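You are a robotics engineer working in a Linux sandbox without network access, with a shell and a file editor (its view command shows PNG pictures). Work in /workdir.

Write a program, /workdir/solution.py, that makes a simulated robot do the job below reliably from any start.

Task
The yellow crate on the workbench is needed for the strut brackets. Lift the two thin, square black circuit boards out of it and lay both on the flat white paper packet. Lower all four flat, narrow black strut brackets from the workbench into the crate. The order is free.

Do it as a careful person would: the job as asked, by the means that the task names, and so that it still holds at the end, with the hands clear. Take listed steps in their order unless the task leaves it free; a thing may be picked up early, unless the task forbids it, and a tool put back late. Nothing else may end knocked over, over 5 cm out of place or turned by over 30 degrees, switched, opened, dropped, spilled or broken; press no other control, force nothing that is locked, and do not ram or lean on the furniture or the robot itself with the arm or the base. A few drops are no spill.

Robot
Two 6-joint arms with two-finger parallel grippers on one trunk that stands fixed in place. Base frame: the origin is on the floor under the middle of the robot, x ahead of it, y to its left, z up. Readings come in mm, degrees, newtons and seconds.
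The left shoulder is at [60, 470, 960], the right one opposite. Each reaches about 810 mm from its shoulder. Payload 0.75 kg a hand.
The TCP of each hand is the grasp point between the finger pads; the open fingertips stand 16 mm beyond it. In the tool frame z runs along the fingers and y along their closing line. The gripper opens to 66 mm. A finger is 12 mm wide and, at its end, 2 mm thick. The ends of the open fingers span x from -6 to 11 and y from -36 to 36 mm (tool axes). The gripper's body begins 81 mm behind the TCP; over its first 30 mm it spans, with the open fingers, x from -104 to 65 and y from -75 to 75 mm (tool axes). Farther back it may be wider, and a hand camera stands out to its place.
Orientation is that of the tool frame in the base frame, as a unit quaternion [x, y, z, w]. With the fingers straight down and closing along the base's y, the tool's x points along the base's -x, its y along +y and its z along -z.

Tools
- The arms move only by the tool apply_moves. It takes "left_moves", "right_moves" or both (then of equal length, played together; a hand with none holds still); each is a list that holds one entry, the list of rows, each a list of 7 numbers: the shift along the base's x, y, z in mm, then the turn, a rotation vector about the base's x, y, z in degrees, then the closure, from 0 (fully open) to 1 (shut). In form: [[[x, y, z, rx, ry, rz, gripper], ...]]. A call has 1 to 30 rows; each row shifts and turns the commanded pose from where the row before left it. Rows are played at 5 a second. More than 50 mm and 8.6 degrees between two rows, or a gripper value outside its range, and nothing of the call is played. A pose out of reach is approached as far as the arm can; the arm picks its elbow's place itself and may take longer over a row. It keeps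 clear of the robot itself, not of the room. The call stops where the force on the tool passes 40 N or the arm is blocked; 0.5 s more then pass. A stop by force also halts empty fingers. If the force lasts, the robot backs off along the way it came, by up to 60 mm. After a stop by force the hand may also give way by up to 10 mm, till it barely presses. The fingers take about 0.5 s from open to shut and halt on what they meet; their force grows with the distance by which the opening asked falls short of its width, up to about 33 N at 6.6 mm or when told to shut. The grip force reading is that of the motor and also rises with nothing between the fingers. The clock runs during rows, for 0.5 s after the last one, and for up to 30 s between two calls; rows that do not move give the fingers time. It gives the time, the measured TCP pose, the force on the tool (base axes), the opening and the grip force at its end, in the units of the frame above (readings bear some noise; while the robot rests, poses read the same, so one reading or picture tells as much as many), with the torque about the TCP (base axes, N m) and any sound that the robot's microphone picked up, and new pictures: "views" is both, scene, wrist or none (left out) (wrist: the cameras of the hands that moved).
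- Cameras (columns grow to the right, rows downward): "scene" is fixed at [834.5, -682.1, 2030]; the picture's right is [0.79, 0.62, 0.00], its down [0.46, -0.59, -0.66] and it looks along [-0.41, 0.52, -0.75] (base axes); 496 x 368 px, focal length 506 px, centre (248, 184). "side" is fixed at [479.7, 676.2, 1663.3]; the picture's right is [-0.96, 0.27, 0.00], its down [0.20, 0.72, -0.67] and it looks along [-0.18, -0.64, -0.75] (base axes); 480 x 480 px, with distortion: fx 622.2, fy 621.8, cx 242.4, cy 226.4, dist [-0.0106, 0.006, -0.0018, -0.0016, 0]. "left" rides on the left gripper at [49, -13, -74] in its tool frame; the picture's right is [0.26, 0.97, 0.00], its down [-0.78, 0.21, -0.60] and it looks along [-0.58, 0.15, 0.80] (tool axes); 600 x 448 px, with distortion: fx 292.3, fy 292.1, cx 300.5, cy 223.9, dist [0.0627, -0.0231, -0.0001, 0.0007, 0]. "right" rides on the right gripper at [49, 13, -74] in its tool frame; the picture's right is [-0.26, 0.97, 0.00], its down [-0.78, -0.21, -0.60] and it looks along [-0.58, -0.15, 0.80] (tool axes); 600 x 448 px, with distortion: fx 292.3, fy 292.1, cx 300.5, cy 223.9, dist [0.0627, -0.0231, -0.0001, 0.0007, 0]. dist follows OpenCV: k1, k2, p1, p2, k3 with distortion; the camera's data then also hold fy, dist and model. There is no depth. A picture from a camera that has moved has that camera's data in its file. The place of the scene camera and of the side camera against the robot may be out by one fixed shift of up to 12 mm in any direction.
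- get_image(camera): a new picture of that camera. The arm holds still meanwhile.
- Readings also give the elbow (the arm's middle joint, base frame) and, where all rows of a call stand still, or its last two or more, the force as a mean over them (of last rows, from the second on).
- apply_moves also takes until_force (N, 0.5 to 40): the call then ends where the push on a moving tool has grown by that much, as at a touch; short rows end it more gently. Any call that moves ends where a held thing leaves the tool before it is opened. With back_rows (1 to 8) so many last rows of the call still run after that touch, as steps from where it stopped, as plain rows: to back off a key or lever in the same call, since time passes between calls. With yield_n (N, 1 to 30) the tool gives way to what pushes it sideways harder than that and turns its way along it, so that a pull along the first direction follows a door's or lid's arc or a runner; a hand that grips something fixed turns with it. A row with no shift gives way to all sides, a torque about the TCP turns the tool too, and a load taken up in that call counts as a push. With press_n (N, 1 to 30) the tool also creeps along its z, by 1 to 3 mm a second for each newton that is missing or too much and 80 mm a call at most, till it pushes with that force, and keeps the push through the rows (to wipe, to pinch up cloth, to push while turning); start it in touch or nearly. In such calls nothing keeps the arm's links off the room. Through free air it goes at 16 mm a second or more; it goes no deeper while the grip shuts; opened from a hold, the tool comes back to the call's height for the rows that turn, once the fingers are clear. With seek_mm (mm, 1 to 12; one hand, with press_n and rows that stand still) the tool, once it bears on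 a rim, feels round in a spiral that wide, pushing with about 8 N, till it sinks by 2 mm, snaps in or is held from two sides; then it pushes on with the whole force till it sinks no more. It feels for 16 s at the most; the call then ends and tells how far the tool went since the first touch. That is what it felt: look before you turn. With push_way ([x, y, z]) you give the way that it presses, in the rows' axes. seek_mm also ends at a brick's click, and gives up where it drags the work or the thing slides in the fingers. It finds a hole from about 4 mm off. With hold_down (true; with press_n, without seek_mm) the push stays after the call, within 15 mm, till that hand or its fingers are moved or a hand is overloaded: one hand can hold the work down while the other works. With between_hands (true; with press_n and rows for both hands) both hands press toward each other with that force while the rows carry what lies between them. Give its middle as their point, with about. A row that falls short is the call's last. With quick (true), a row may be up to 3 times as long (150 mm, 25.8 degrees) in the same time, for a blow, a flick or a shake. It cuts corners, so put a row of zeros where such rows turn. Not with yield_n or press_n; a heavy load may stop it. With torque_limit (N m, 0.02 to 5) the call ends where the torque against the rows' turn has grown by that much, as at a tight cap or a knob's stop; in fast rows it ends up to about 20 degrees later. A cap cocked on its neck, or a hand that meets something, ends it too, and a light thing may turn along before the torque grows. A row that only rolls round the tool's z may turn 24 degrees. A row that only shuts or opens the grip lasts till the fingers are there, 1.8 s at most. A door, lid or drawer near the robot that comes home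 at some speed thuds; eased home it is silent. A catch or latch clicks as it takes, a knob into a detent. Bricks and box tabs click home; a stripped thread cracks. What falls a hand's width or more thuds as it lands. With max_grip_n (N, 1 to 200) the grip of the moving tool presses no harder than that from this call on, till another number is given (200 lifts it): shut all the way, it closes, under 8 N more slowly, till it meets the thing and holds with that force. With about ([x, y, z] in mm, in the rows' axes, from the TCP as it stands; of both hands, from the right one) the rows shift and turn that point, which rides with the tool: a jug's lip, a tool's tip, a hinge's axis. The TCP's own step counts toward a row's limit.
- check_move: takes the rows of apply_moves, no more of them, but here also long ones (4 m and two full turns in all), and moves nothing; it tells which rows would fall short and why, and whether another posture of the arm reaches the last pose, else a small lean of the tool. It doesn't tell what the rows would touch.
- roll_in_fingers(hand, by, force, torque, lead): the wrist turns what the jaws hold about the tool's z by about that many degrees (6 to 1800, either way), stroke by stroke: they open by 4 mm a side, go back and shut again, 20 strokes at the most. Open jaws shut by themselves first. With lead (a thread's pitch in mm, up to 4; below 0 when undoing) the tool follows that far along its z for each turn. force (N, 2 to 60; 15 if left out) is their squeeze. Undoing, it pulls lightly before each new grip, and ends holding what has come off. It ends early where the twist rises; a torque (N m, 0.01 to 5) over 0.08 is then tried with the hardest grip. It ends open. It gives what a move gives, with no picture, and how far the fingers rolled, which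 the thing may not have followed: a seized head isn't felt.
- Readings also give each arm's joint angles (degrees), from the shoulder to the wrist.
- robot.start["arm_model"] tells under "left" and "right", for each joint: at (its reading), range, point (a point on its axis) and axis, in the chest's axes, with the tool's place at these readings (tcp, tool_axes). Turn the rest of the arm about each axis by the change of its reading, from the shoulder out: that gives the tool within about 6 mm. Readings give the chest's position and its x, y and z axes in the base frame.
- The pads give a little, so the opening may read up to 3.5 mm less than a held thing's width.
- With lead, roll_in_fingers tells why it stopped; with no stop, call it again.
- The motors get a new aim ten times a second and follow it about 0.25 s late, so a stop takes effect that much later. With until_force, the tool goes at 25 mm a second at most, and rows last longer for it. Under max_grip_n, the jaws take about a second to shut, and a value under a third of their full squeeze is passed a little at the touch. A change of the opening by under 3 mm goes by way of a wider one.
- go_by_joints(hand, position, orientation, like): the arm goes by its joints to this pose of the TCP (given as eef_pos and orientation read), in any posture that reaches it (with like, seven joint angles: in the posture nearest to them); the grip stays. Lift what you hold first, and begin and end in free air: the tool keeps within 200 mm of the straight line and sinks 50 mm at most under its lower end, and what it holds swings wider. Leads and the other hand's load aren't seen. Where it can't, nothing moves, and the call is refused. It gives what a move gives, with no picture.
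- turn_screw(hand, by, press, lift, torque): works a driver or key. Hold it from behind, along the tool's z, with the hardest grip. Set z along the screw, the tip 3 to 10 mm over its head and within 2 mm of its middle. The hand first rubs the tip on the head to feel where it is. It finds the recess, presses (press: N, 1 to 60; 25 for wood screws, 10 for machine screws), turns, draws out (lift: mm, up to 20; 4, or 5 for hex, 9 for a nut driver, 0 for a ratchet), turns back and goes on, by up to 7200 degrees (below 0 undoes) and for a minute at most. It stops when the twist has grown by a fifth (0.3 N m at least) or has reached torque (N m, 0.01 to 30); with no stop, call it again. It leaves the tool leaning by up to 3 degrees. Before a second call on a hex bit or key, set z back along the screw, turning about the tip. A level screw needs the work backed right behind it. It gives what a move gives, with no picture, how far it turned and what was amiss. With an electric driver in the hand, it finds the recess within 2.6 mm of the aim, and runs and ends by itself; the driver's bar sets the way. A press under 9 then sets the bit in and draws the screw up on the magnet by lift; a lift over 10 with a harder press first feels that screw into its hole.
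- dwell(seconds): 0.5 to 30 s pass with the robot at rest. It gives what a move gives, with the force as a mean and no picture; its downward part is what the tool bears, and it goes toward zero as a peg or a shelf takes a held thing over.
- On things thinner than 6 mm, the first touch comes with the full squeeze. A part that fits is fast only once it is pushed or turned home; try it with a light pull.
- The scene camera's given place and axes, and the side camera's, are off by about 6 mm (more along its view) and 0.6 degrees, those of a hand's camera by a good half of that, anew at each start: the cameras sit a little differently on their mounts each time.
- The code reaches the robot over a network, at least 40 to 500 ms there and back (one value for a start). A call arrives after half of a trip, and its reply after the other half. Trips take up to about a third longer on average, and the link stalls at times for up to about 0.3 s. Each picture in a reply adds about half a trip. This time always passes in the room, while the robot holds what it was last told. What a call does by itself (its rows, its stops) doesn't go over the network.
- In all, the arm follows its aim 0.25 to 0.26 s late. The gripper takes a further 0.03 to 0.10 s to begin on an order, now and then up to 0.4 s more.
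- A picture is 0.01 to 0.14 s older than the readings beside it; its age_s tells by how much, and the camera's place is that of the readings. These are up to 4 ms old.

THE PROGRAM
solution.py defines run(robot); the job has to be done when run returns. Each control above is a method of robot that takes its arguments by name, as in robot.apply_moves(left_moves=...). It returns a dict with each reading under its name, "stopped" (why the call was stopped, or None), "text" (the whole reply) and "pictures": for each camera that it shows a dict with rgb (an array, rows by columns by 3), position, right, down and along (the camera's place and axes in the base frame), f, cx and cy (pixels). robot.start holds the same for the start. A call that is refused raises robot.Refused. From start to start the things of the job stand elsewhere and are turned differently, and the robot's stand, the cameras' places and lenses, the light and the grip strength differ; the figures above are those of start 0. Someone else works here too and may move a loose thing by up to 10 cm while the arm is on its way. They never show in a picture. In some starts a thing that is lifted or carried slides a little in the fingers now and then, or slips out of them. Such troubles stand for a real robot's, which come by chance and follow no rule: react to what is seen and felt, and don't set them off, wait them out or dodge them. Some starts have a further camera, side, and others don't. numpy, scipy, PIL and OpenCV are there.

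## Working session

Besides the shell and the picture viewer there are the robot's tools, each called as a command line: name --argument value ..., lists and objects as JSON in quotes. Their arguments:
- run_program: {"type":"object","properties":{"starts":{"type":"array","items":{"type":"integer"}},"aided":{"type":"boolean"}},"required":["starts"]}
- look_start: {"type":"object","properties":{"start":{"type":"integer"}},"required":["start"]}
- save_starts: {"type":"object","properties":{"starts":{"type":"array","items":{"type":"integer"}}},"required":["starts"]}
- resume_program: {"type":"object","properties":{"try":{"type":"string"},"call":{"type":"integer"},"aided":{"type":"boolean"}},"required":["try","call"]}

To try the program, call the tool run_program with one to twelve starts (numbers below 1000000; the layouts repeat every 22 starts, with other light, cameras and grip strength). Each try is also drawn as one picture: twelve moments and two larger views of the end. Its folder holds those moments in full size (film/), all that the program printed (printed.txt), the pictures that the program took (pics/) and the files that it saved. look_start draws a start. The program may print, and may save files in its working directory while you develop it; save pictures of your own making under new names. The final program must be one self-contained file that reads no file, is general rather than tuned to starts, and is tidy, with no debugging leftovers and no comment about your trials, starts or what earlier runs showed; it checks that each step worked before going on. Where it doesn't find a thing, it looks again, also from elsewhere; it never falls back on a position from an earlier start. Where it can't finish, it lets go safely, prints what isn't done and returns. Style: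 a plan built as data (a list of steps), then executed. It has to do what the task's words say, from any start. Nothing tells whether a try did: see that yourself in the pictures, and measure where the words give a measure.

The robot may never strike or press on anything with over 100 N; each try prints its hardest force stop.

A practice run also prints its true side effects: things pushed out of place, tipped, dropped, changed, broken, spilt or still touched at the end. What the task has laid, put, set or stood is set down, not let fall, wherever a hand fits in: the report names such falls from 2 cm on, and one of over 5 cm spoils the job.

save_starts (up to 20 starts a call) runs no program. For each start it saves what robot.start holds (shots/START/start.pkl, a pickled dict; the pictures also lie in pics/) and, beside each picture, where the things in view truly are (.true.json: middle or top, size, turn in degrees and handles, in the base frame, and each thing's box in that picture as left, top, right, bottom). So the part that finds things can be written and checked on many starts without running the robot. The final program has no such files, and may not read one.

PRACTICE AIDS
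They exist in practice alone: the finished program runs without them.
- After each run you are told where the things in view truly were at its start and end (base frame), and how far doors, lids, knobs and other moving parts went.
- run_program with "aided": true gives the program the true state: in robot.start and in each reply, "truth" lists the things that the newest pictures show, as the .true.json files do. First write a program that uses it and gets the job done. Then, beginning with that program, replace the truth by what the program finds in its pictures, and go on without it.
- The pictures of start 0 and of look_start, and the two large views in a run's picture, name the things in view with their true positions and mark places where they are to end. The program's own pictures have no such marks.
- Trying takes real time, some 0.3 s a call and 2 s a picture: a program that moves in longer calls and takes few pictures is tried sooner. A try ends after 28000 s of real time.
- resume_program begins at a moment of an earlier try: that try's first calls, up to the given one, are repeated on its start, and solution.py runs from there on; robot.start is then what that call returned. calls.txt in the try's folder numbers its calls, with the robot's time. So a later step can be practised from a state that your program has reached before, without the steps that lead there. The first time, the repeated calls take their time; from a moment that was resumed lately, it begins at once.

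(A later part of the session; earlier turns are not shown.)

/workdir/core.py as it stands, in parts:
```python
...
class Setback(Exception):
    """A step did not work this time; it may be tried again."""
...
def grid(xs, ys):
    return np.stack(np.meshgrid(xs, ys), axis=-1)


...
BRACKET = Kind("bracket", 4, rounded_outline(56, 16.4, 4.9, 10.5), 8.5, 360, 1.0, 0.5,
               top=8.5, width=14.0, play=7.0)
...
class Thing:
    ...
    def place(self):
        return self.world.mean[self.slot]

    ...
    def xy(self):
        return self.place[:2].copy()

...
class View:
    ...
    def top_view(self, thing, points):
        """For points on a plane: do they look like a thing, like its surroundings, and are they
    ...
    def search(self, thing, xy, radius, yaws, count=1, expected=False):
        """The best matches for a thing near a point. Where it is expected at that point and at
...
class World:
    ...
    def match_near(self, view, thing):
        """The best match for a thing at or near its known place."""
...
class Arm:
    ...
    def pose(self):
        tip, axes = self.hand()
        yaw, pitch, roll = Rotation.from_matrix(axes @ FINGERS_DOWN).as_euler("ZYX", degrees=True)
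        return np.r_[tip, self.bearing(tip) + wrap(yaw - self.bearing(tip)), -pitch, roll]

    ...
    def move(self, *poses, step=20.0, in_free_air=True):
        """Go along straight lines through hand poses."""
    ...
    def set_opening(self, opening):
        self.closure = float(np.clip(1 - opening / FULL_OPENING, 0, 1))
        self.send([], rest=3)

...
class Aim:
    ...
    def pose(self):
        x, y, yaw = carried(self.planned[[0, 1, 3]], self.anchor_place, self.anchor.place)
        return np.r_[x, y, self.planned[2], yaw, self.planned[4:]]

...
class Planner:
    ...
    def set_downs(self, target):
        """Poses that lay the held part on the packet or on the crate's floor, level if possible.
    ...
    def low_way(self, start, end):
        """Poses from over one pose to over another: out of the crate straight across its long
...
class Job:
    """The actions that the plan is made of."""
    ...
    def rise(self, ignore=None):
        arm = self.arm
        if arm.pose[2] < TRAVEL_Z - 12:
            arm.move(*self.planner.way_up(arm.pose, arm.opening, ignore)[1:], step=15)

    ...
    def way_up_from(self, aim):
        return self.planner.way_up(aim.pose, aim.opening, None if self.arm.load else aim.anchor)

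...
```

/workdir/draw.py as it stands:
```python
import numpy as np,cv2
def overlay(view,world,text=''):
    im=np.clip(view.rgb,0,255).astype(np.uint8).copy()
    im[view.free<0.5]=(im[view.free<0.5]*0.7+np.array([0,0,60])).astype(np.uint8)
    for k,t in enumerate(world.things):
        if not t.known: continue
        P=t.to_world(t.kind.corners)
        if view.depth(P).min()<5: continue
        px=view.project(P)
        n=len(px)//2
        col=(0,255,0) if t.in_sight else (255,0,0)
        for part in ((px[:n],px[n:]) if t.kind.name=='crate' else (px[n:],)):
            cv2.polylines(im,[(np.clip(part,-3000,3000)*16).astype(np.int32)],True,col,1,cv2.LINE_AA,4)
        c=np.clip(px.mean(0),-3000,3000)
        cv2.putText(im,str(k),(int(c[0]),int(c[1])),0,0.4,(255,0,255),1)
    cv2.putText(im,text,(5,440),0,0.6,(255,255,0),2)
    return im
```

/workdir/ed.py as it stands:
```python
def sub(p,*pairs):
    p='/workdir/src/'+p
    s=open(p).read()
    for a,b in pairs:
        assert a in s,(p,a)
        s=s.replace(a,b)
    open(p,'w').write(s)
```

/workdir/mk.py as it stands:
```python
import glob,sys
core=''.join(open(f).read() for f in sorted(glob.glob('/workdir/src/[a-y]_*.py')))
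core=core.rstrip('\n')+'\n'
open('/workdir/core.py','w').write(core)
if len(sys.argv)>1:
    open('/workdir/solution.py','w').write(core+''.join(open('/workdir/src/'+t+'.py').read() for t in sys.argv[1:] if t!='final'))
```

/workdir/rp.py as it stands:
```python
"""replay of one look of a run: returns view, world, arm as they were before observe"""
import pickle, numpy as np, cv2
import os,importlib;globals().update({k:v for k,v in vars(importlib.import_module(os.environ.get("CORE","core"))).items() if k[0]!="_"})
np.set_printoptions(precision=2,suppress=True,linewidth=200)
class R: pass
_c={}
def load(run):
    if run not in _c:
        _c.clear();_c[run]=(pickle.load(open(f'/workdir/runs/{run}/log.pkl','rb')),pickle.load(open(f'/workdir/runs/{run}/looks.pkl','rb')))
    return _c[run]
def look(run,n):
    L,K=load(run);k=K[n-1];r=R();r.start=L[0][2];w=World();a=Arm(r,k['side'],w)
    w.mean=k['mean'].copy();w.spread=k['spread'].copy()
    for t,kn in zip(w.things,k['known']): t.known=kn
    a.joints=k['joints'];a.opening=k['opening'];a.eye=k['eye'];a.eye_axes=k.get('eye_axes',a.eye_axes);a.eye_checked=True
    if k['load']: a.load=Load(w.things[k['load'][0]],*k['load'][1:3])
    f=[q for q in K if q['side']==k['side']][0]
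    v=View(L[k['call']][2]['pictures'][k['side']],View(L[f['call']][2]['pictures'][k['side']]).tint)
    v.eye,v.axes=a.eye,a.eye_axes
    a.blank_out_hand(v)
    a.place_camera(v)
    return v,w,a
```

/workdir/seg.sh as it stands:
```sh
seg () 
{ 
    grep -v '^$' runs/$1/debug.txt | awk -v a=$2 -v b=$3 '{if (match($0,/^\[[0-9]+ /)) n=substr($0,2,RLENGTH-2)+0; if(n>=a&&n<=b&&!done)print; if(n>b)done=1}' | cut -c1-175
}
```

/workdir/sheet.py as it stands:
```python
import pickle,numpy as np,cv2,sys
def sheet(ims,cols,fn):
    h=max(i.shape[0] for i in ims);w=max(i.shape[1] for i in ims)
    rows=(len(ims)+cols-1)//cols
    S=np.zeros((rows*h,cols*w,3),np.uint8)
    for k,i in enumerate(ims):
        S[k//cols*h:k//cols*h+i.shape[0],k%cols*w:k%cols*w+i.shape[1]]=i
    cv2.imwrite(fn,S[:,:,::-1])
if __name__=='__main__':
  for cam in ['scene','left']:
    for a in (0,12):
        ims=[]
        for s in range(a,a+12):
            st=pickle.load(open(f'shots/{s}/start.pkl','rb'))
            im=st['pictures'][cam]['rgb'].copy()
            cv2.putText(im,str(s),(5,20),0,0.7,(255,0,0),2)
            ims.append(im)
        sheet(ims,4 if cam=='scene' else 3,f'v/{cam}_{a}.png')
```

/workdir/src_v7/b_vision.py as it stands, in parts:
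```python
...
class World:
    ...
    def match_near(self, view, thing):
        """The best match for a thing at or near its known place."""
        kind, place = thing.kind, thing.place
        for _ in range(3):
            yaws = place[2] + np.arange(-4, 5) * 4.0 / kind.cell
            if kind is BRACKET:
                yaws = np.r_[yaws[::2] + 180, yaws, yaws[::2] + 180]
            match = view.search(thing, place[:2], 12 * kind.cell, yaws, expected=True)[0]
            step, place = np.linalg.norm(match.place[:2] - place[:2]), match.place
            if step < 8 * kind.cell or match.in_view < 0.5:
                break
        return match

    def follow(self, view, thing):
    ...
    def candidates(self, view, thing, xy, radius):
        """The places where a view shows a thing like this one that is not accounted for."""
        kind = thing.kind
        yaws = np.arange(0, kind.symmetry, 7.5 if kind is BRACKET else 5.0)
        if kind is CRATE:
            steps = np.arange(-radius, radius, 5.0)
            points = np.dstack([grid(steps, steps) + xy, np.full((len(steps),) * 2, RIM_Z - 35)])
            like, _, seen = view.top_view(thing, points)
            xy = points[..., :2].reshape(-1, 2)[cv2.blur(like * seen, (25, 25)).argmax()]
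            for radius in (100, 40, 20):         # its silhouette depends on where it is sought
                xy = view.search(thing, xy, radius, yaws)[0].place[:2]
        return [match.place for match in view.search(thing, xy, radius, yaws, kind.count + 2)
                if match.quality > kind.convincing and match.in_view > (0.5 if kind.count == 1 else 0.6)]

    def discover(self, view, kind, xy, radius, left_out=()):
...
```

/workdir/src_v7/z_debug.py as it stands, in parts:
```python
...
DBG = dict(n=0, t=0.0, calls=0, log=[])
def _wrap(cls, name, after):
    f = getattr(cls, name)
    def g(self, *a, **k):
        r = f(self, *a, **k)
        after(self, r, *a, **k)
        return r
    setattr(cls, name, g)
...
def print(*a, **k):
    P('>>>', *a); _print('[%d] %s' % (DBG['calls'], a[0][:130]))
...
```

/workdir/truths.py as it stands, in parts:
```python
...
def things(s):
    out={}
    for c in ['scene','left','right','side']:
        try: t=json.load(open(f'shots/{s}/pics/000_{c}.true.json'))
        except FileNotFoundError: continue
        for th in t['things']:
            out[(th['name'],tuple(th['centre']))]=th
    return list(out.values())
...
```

```bash
cd /workdir && cp -r src src_v8; source seg.sh; seg 043_start322 55 245 | grep -vE "move|settled|opening" | cut -c1-125; cat sh.py
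```

```text
[55 104s]  aim board 3 [364.  -23.2 904.9   0.2   2.2  -0.1] cost 3.4
[58 109s]   touch 1.4 off [1.5 1.1 1.4 0.1 0.  0.5] lead [ 2.1 -2.   1.2] F [-9.3, -12.5, 7.1]
[59 112s]   grip 39.4 12.1 [365.1 -21.2 906.4   0.4   2.1   0.2]
[61 114s]   STOP stopped in row 15 (right hand): the held thing left the tool; the commanded pose is now the measured one Non
[61 118s] >>> lay board 2 on the packet: stopped in row 15 (right hand): the held thing left the tool; the commanded pose is 
[66 126s]   discovered board 3 [ 394.2 -124.1  -15. ]
[66 126s] look 15 [ 399 -153 1056   43   -2    0] skssssss cr0.91/0.34 bo0.73/0.66 br0.76/1.00 br0.84/0.79 br0.68/1.00 br0.75
[69 132s] look 16 [ 397 -120  992   81    5    1] skssssks cr0.94/0.53 bo0.78/0.61 bo0.73/0.87 br0.89/0.58 br0.82/0.79 br0.74
[71 136s] look 17 [ 397 -116  942   80    4    0] kkksssks bo0.70/0.87 br0.92/0.40 br0.75/0.79 br0.77/0.90
[74 140s] look 18 [ 398 -117  911   80    5   -1] kkksksks bo0.74/0.77 br0.73/0.75 br0.84/0.58
[75 142s]  aim board 3 [ 397.5 -117.2  900.4   80.1    4.7   -0.1] cost 0.8
[77 146s]   touch -0.8 off [ 0.2 -0.2 -0.8 -0.   0.1 -0.1] lead [ 0.9 -0.7 -0.1] F [-11.5, -11.3, 6.8]
[78 148s]   grip 39.4 11.9 [ 395.4 -116.2  899.4   80.3    4.9    0.3]
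[79 148s]   STOP stopped in row 11 (right hand): the held thing left the tool; the commanded pose is now the measured one Non
[79 152s] >>> lay board 2 on the packet: stopped in row 11 (right hand): the held thing left the tool; the commanded pose is 
[84 159s] look 19 [ 437 -180 1065   37    3    0] kss-sssk pa0.90/0.71 bo0.67/1.00 br0.83/1.00 br0.61/0.94 br0.87/0.67
[86 162s] look 20 [ 370  -52 1033   53    6    0] sks-sskk cr0.84/0.69 bo0.65/0.97 br0.82/0.54 br0.65/0.83
[88 166s] look 21 [ 342  -34 1029    9   10    1] sks-kssk cr0.86/0.74 bo0.70/0.53 br0.78/0.67 br0.68/0.99
[90 172s] look 22 [ 395  -69 1030   99   10    0] skk-kkkk cr0.88/0.73
[92 178s] look 23 [ 407 -164 1101    7    5    1] sss-sssk cr0.89/0.37 pa0.86/0.87 bo0.67/1.00 br0.75/1.00 br0.60/0.96 br0.67
[94 182s] look 24 [ 440 -217 1099   67    5    0] kss-sssk pa0.90/0.73 bo0.69/1.00 br0.89/1.00 br0.59/0.93 br0.92/0.81
[99 195s] look 25 [ 513 -200 1075   31   14    1] kss-kkkk pa0.86/0.88 bo0.72/1.00
[101 198s] look 26 [ 456 -115 1074   41   15    0] sss-kkks cr0.96/0.35 pa0.85/0.87 bo0.66/1.00 br0.56/0.61
[103 201s] look 27 [ 372  -94 1070   50    5    0] sss-ssss cr0.87/0.74 pa0.89/0.52 bo0.88/0.59 br0.81/0.99 br0.60/0.96 br0.8
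[105 204s] look 28 [ 338 -169 1083   47   -4    0] sks-sssk cr0.92/0.53 bo0.74/0.58 br0.73/0.80 br0.51/0.91 br0.65/1.00
[107 208s] look 29 [ 396 -269 1081   31   -5    0] kss-sksk pa0.87/0.87 bo0.75/1.00 br0.86/1.00 br0.82/0.92
[109 211s] look 30 [ 485 -278 1086   24    4    0] ksk-skks pa0.90/0.61 br0.86/1.00 br0.41/0.97
[109 211s] >>> lay board 2 on the packet: no board is to be seen
[111 214s] look 31 [ 445 -177 1063   37    4    0] kss-sssk pa0.87/0.73 bo0.66/1.00 br0.87/1.00 br0.59/0.98 br0.87/0.51
[113 218s] look 32 [ 371  -50 1031   54    6    0] sks-ssks cr0.87/0.69 bo0.66/0.95 br0.84/0.50 br0.67/0.81 br0.40/0.90
[115 222s] look 33 [ 344  -32 1027    9    9    1] sks-kssk cr0.86/0.71 bo0.66/0.51 br0.78/0.67 br0.68/0.99
[117 228s] look 34 [ 396  -68 1031   99    9    0] skk-kkkk cr0.89/0.74
[119 233s] look 35 [ 409 -164 1098    7    5    1] sss-sssk cr0.90/0.35 pa0.85/0.87 bo0.67/1.00 br0.75/0.99 br0.55/0.98 br0.6
[121 238s] look 36 [ 441 -215 1100   67    5    0] kss-sssk pa0.89/0.74 bo0.69/1.00 br0.90/1.00 br0.54/0.96 br0.93/0.78
[126 250s] look 37 [ 515 -199 1076   31   15    0] kss-kkkk pa0.87/0.87 bo0.73/1.00
[128 254s] look 38 [ 456 -111 1082   41   16    0] sss-kkks cr0.94/0.42 pa0.84/0.88 bo0.66/1.00 br0.71/0.52
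[130 257s] look 39 [ 373  -92 1069   50    5    0] sss-ssss cr0.85/0.75 pa0.89/0.53 bo0.87/0.62 br0.80/0.98 br0.66/0.97 br0.7
[132 260s] look 40 [ 339 -169 1080   47   -4    0] sks-sssk cr0.94/0.52 bo0.77/0.58 br0.74/0.78 br0.52/0.92 br0.68/1.00
[134 263s] look 41 [ 397 -268 1080   31   -5    0] kss-sksk pa0.88/0.87 bo0.75/1.00 br0.88/1.00 br0.83/0.88
[136 266s] look 42 [ 485 -278 1084   24    3    0] ksk-skks pa0.90/0.59 br0.88/1.00 br0.41/0.98
[136 266s] >>> lay board 2 on the packet: no board is to be seen
[138 270s] look 43 [ 446 -175 1061   38    4    0] kss-sssk pa0.88/0.71 bo0.67/1.00 br0.86/1.00 br0.59/0.99 br0.83/0.49
[140 273s] look 44 [ 372  -50 1032   54    6    0] sks-ssks cr0.87/0.68 bo0.66/0.97 br0.88/0.51 br0.63/0.83 br0.41/0.91
[142 277s] look 45 [ 344  -30 1031    9   10    1] sks-kssk cr0.86/0.71 bo0.68/0.43 br0.72/0.74 br0.67/1.00
[144 282s] look 46 [ 397  -68 1030   99    9    0] skk-kkkk cr0.89/0.73
[146 288s] look 47 [ 408 -162 1099    7    5    1] sss-ssss cr0.91/0.37 pa0.85/0.87 bo0.68/1.00 br0.76/0.99 br0.56/0.97 br0.7
[148 293s] look 48 [ 442 -216 1102   68    5    0] kss-sssk pa0.89/0.74 bo0.69/1.00 br0.89/1.00 br0.55/0.95 br0.92/0.79
[153 305s] look 49 [ 513 -202 1076   31   15    0] kss-kkkk pa0.86/0.87 bo0.73/1.00
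[155 308s] look 50 [ 453 -109 1077   41   16    0] sss-kkks cr0.97/0.38 pa0.86/0.87 bo0.68/1.00 br0.61/0.60
[157 311s] look 51 [ 375  -92 1070   50    5    0] sss-sssk cr0.85/0.74 pa0.91/0.53 bo0.87/0.61 br0.79/0.99 br0.65/0.98 br0.7
[159 314s] look 52 [ 340 -169 1077   47   -4    0] sks-sssk cr0.94/0.52 bo0.79/0.58 br0.79/0.76 br0.51/0.91 br0.67/1.00
[161 317s] look 53 [ 397 -267 1079   31   -6    0] kss-skss pa0.88/0.87 bo0.76/1.00 br0.89/1.00 br0.83/0.95 br0.89/0.36
[163 320s] look 54 [ 487 -276 1082   24    4    0] ksk-s-kk pa0.91/0.61 br0.88/1.00
[163 320s] >>> lay board 2 on the packet: no board is to be seen
[165 324s]   discovered board 3 [ 454.  -134.6  -40. ]
[165 324s]   discovered bracket 5 [ 429.  -155.6  142.5]
[165 324s] look 55 [ 446 -173 1060   37    4    0] ksssssss pa0.88/0.70 bo0.67/1.00 br0.86/1.00 br0.84/0.49 br0.83/0.71
[168 333s] look 56 [ 455 -133  989   -3    7   -1] skksssss cr0.92/0.11 bo0.76/0.57 br0.82/0.95 br0.73/0.76 br0.76/1.00 br0.9
[170 337s] look 57 [ 453 -135  945   -5    8    0] kkksssss bo0.73/0.62 br0.88/0.49 br0.87/0.81 br0.78/0.87 br0.79/0.23
[173 341s] look 58 [ 454 -135  915   -6    9    1] kkkskssk bo0.82/0.50 br0.85/0.78 br0.88/0.61
[173 341s]  aim board 3 [ 453.6 -135.7  904.7   -5.6    7.9   -0.4] cost 0.4
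[175 347s]   touch 4.0 off [0.9 0.5 4.  0.  0.6 0.6] lead [ 1.9 -2.   1.1] F [-5.3, -3.9, 15.0]
[180 358s] look 59 [ 453 -138 1042   41    6    0] ksssssks pa0.87/0.57 bo0.67/0.98 bo0.71/0.87 br0.81/0.95 br0.91/0.61 br0.7
[180 358s] >>> lay board 2 on the packet: the hand has no room at the board
[183 365s] look 60 [ 480 -108  997  -39    9   11] ksssssss pa0.89/0.69 bo0.70/1.00 bo0.78/0.64 br0.87/0.59 br0.82/1.00 br0.7
[185 368s] look 61 [ 478 -106  938  -39    7    5] ksssksss pa0.87/0.54 bo0.81/0.66 bo0.76/0.36 br0.86/0.75 br0.67/0.33 br0.9
[188 372s] look 62 [ 486 -105  912  -39    7    1] ksssksks pa0.86/0.54 bo0.80/0.68 bo0.89/0.21 br0.92/0.26 br0.94/0.37
[192 381s] look 63 [ 464 -147 1037   39    6    0] ksssssks pa0.87/0.63 bo0.68/1.00 bo0.78/0.64 br0.86/0.86 br0.89/0.45 br0.7
[195 389s] look 64 [ 490 -109  997  -36    9   11] ksssssss pa0.88/0.67 bo0.71/1.00 bo0.80/0.66 br0.81/0.99 br0.85/1.00 br0.7
[198 395s] look 65 [ 454 -136 1037   41    6    0] ksssssks pa0.87/0.56 bo0.69/0.87 bo0.77/0.73 br0.81/0.90 br0.91/0.59 br0.8
[201 404s] look 66 [ 479 -108  988  -39    8   11] ksssksss pa0.90/0.66 bo0.70/1.00 bo0.78/0.60 br0.84/1.00 br0.72/1.00 br0.9
[203 407s] look 67 [ 481 -104  946  -39    7    5] ksssksss pa0.88/0.57 bo0.75/0.73 bo0.76/0.48 br0.87/0.82 br0.77/0.43 br0.9
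[206 411s] look 68 [ 486 -105  912  -39    7    1] ksssksks pa0.84/0.53 bo0.80/0.68 bo0.89/0.19 br0.93/0.26 br0.91/0.36
[210 420s] look 69 [ 464 -147 1038   39    7    0] ksssssks pa0.87/0.64 bo0.69/1.00 bo0.75/0.64 br0.85/0.85 br0.90/0.43 br0.7
[213 427s] look 70 [ 489 -110  995  -35    9   11] ksssssss pa0.88/0.67 bo0.71/1.00 bo0.79/0.68 br0.82/0.99 br0.85/1.00 br0.7
[213 427s] >>> lay board 2 on the packet: the board keeps turning up elsewhere
[216 431s] look 71 [ 478 -108  997  -39    8   11] ksssssss pa0.91/0.67 bo0.71/1.00 bo0.79/0.62 br0.90/0.47 br0.81/1.00 br0.7
[218 435s] look 72 [ 480 -106  941  -40    7    5] ksssksss pa0.88/0.53 bo0.81/0.66 bo0.76/0.42 br0.87/0.78 br0.75/0.42 br0.9
[221 439s] look 73 [ 489 -107  913  -39    7    1] ksssksks pa0.85/0.52 bo0.77/0.69 bo0.93/0.20 br0.96/0.35 br0.96/0.45
[221 439s]  aim board 3 [ 488.  -108.1  900.6  -38.4    6.3    0.1] cost 1.5
[224 444s]   touch 0.0 off [-0.1  1.9  0.  -0.5 -0.1  0.1] lead [ 2.2 -4.   2.3] F [1.1, 2.1, 13.2]
[225 447s]   grip 39.4 12.2 [ 489.7 -105.8  900.7  -39.     6.4    0.4]
[227 452s] look 74 [ 599 -199  938   41   17   -2] kss-kkkk pa0.91/0.26 bo0.81/0.83
[230 457s]  aim packet 1 [ 601.7 -196.2  908.6   41.3   14.9   -0.9] cost 1.3
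[233 461s]   touch -2.2 off [ 1.7  1.  -2.2  0.1 -0.   0.1] lead [ 2.  -3.4  1.4] F [-22.4, -11.0, 4.2]
[237 466s] look 75 [ 601 -194  991   41   23   -3] kssskkkk pa0.92/0.43 bo0.67/0.48 bo0.75/0.65
[237 466s] PLACED 389,-22,0 586,-170,-37 563,-151,-44 599,-197,-49 471,-186,-128 429,-155,139 419,-207,-125 502,-125,-126
[240 472s] look 76 [ 502 -125 1001   53   14   -2] kssskkks pa0.83/0.70 bo0.69/1.00 bo0.68/1.00 br0.92/0.83
[242 476s] look 77 [ 503 -126  945   54    8    0] kssskkks pa0.91/0.31 bo0.92/0.55 bo0.72/0.73 br0.86/0.85
import sys,cv2,glob
from sheet import sheet
d=sys.argv[1];ns=[int(x) for x in sys.argv[2:]]
ims=[cv2.imread(f'runs/{d}/o{n:03d}.jpg')[:,:,::-1] for n in ns]
if len(ims)>4: ims=[cv2.resize(i,(450,336),interpolation=cv2.INTER_AREA) for i in ims]
sheet(ims,3 if len(ims)>4 else 2,'v/s.png')
```

```bash
cd /workdir && python3 sh.py 043_start322 15 18 19 23 24 27 28 55 58 59 60 62
```

```text
(no output)
```

View /workdir/v/s.png

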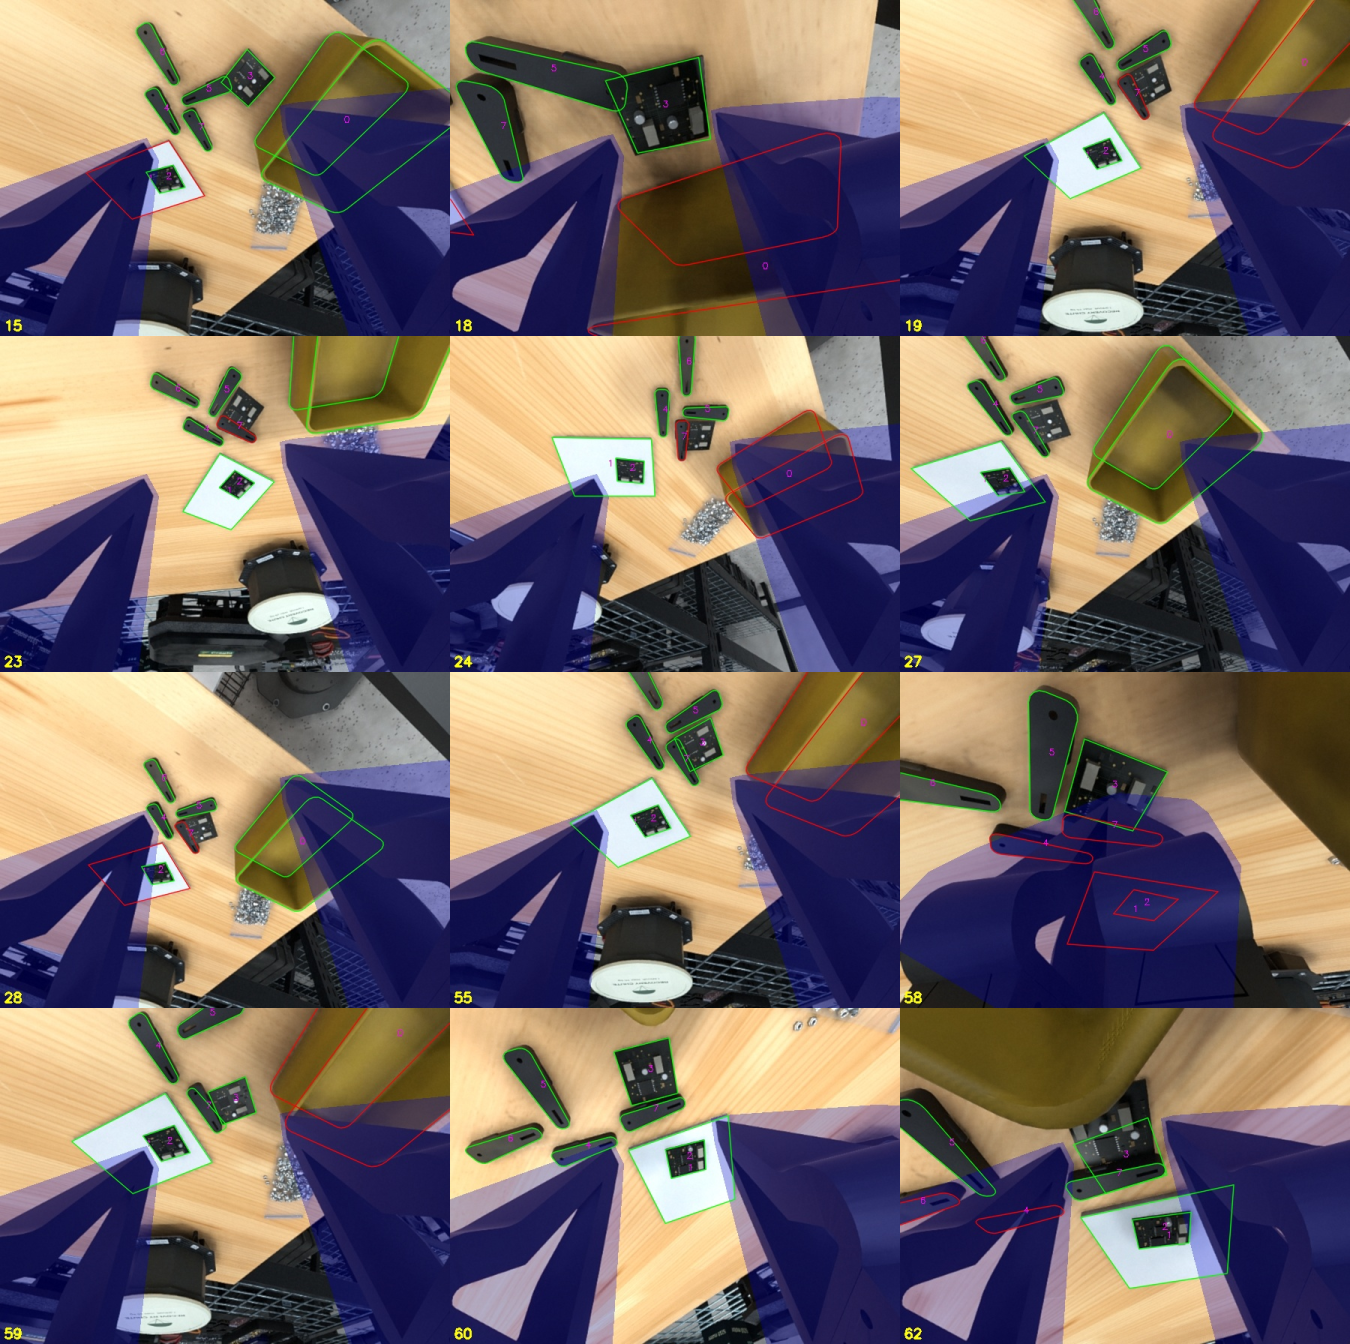

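```bash
cd /workdir && cat > t46.py <<'E'
from rp import *
from draw import overlay
import sheet
run='043_start322'
for n in (19,20,21,23,24,26,27,28,29):
    v,w,a=look(run,n);t=w.things[3];t.fallen=True
    ms=v.search(t,np.array([440,-140.]),80,np.arange(0,90,5.),2)
    print(n,[(m.place.round(),round(float(m.quality),2),round(float(m.in_view),2)) for m in ms])
for n in (61,62,68,73):
    v,w,a=look(run,n);t=w.things[3];t.fallen=True
    print(n,t.place,w.match_near(v,t),v.search(t,t.xy,3,t.place[2]+np.arange(-4,5)*4.,expected=True)[0])
v,w,a=look(run,62);t=w.things[3]
st=np.arange(-60,61.);pts=np.dstack([grid(st,st),np.zeros((121,121))])+np.r_[t.xy,905.5]
L=v.top_view(t,pts)
ims=[overlay(v,w,'62')]+[cv2.resize(np.dstack([L[0]*255,L[1]*255,(1-L[2])*255]).astype(np.uint8),(448,448),interpolation=0)]
sheet.sheet(ims,2,'v/s.png')
E
python3 t46.py
```

```text
19 [(array([ 450., -136.,   55.]), 0.72, 0.57), (array([ 437., -154.,   55.]), 0.43, 0.55)]
20 [(array([ 449., -137.,   50.]), 0.66, 0.5), (array([476., -60.,   0.]), -1.0, 0.05)]
21 [(array([ 414., -215.,   25.]), -0.96, 0.39), (array([ 427., -145.,   40.]), -0.4, 0.29)]
23 [(array([ 450., -136.,   55.]), 0.74, 0.54), (array([ 437., -154.,   55.]), 0.4, 0.54)]
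24 [(array([ 451., -134.,   60.]), 0.68, 0.57), (array([ 438., -152.,   60.]), 0.58, 0.53)]
26 [(array([ 465., -134.,   75.]), 0.12, 0.39), (array([453., -60.,  20.]), -1.0, 0.13)]
27 [(array([ 451., -135.,   50.]), 0.71, 0.57), (array([ 437., -152.,   70.]), 0.32, 0.56)]
28 [(array([ 450., -134.,   55.]), 0.68, 0.52), (array([ 437., -152.,   65.]), 0.52, 0.52)]
29 [(array([ 420., -165.,   25.]), -0.96, 0.02), (array([ 471., -200.,   40.]), -0.92, 0.6)]
61 [ 484.97 -103.95  -42.45] Match(place=array([ 484.97, -103.95,  -42.45]), quality=np.float32(0.7625518), in_view=np.float32(0.35882398)) Match(place=array([ 484.97, -103.95,  -42.45]), quality=np.float32(0.7625518), in_view=np.float32(0.35882398))
62 [ 486.41 -105.62  -42.51] Match(place=array([ 495.41, -114.62,  -38.51]), quality=np.float32(0.8891057), in_view=np.float32(0.21031182)) Match(place=array([ 485.41, -106.62,  -42.51]), quality=np.float32(0.9143796), in_view=np.float32(0.16023599))
68 [ 486.28 -105.55  -42.32] Match(place=array([ 495.28, -114.55,  -38.32]), quality=np.float32(0.8933395), in_view=np.float32(0.18795764)) Match(place=array([ 485.28, -106.55,  -42.32]), quality=np.float32(0.91476023), in_view=np.float32(0.14579853))
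73 [ 488.79 -107.7   -41.96] Match(place=array([ 486.79, -107.7 ,  -41.96]), quality=np.float32(0.9267312), in_view=np.float32(0.2045784)) Match(place=array([ 486.79, -107.7 ,  -41.96]), quality=np.float32(0.9267312), in_view=np.float32(0.2045784))
```

View /workdir/v/s.png

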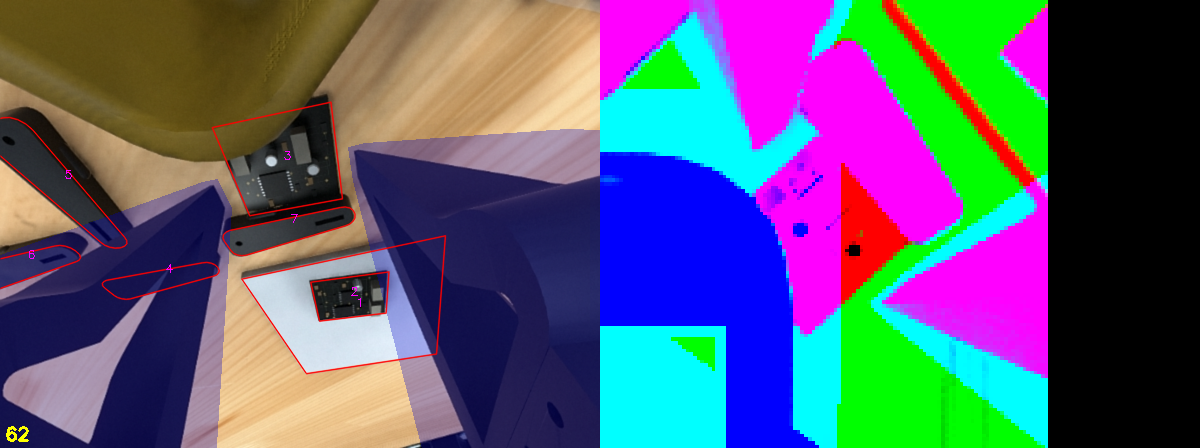

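```bash
cd /workdir && python3 - <<'E'
from ed import sub
sub('b_vision.py',
('''        """The best match for a thing at or near its known place."""
        kind, place = thing.kind, thing.place
        for _ in range(3):
            yaws = place[2] + np.arange(-4, 5) * 4.0 / kind.cell
            if kind is BRACKET:
                yaws = np.r_[yaws[::2] + 180, yaws, yaws[::2] + 180]
            match = view.search(thing, place[:2], 12 * kind.cell, yaws, expected=True)[0]
            step, place = np.linalg.norm(match.place[:2] - place[:2]), match.place
            if step < 8 * kind.cell or match.in_view < 0.5:
                break
        return match
''','''        """The best match for a thing at or near its known place. One that is mostly hidden has
        to be better than the match at that very place."""
        kind, place = thing.kind, thing.place

        def best_round(middle, cells):
            yaws = middle[2] + np.arange(-4, 5) * 4.0 / kind.cell
            if kind is BRACKET:
                yaws = np.r_[yaws[::2] + 180, yaws, yaws[::2] + 180]
            return view.search(thing, middle[:2], cells * kind.cell, yaws, expected=True)[0]

        for _ in range(3):
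            match = best_round(place, 12)
            step, place = np.linalg.norm(match.place[:2] - place[:2]), match.place
            if step < 8 * kind.cell or match.in_view < 0.5:
                break
        if match.in_view < 0.5 and step > 6 * kind.cell:
            return max(best_round(thing.place, 3), match, key=lambda match: match.quality)
        return match
'''),
('''        return [match.place for match in view.search(thing, xy, radius, yaws, kind.count + 2)
                if match.quality > kind.convincing and match.in_view > (0.5 if kind.count == 1 else 0.6)]
''','''        enough = 0.42 if thing.fallen else 0.5 if kind.count == 1 else 0.6
        return [match.place for match in view.search(thing, xy, radius, yaws, kind.count + 2)
                if match.quality > kind.convincing and match.in_view > enough]
'''))
E
python3 mk.py z_debug; python3 t46.py | tail -4 | cut -c1-140; (python3 t36.py 0 035_start80 035_start88 032_start57 2>&1 | tail -1 & python3 t36.py 0 043_start316 043_start308 041_start205 2>&1 | tail -1; wait); CORE=core_v7 python3 t36.py 0 043_start316 043_start308 041_start205 2>&1 | tail -1
```

```text
61 [ 484.97 -103.95  -42.45] Match(place=array([ 484.97, -103.95,  -42.45]), quality=np.float32(0.7625518), in_view=np.float32(0.35882398)) 
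62 [ 486.41 -105.62  -42.51] Match(place=array([ 485.41, -106.62,  -42.51]), quality=np.float32(0.9143796), in_view=np.float32(0.16023599)) 
68 [ 486.28 -105.55  -42.32] Match(place=array([ 485.28, -106.55,  -42.32]), quality=np.float32(0.91476023), in_view=np.float32(0.14579853))
73 [ 488.79 -107.7   -41.96] Match(place=array([ 486.79, -107.7 ,  -41.96]), quality=np.float32(0.9267312), in_view=np.float32(0.2045784)) M
TOTAL 0.0 {'OFF bo': 4, 'OFF cr': 2, 'find bo': 5, 'find br': 29, 'find cr': 3, 'find pa': 8, 'see bo': 64, 'see br': 106, 'see cr': 34, 'see pa': 19}
TOTAL 0.0 {'OFF br': 1, 'find bo': 6, 'find br': 30, 'find cr': 3, 'find pa': 7, 'see bo': 59, 'see br': 112, 'see cr': 30, 'see pa': 17}
TOTAL 0.0 {'OFF bo': 4, 'OFF cr': 2, 'find bo': 5, 'find br': 29, 'find cr': 3, 'find pa': 8, 'see bo': 64, 'see br': 102, 'see cr': 34, 'see pa': 19}
```

```bash
cd /workdir && cat src/z_drop.py; grep -l "left the tool" runs/*/printed.txt | sed 's/runs.//;s/.printed.txt//' | tr '\n' ' '
```

```text
# ================= recovery test: let the part go over a bracket on the bench
_pick = Job.pick
def pick(self, parts):
    _pick(self, parts)
    arm, w = self.arm, self.world
    kind = arm.load.thing.kind
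    n = DBG[kind.name] = DBG.get(kind.name, 0) + 1
    if n not in ((1, 3) if kind is BOARD else (1,)): return
    rng = np.random.default_rng(int(abs(self.robot.start['pictures']['scene']['position'][0]) * 10) + n + 7 * kind.count)
    under = [b for b in w.all(BRACKET) if b.known and w.crate.margin(b.xy) < 0]
    if not under: return
    xy = under[rng.integers(len(under))].xy + rng.uniform(-1, 1, 2) * (20 if kind is BOARD else 10)
    self.rise()
    end = np.r_[xy, CARRY_Z, arm.bearing(xy) + rng.uniform(-40, 20), 8, 0]
    arm.move(*self.planner.low_way(arm.pose, end))
    print('dropping %s at %s' % (kind.name, arm.pose[:3].round()))
    arm.set_opening(kind.width + 4); arm.set_opening(0)
    raise Setback('test drop')
Job.pick = pick
_wrap(Job, 'drag_free', lambda self, r, p: print('dragged to %s' % [t.xy.round().tolist() for t in p if t.known]))
010_start21 012_start21 015_start26 016_start26 017_start26 018_start26 022_start23 023_start16 023_start23 024_start40 029_start48 030_start0 030_start48 030_start6 031_start60 032_start73 032_start77 035_start81 037_start7079 038_start7079 041_start205 043_start322 
```

```bash
cd /workdir && cat > src/z_drop2.py <<'E'


# ================= recovery test: let parts go somewhere on their way
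DBG['cap'] = 650
_pick = Job.pick
def pick(self, parts):
    _pick(self, parts)
    arm, w = self.arm, self.world
    name = arm.load.thing.kind.name
    rng = DBG.setdefault('rng', np.random.default_rng(int(abs(self.robot.start['pictures']['scene']['position'][0]) * 10)))
    if 'when' not in DBG:
        b = int(rng.integers(1, 3))
        DBG['when'] = {'board': (b, b + 1), 'bracket': (int(rng.integers(1, 5)),)}
    n = DBG[name] = DBG.get(name, 0) + 1
    if n not in DBG['when'][name]: return
    aim = min(self.planner.set_downs(self.targets[name]), key=lambda a: a.cost)
    self.rise()
    if name == 'board':
        way = self.planner.low_way(arm.pose, self.way_up_from(aim)[2])
    else:
        way = np.linspace(arm.pose, self.way_up_from(aim)[-1], 12)
    arm.move(*way[:int(rng.integers(2, len(way)))])
    print('dropping %s at %s' % (name, arm.pose[:3].round()))
    arm.set_opening(arm.opening + 5); arm.set_opening(0)
    raise Setback('test drop')
Job.pick = pick
_wrap(Job, 'drag_free', lambda self, r, p: print('dragged to %s' % [t.xy.round().tolist() for t in p if t.known]))
E
python3 mk.py z_debug z_drop2
```

```text
(no output)
```

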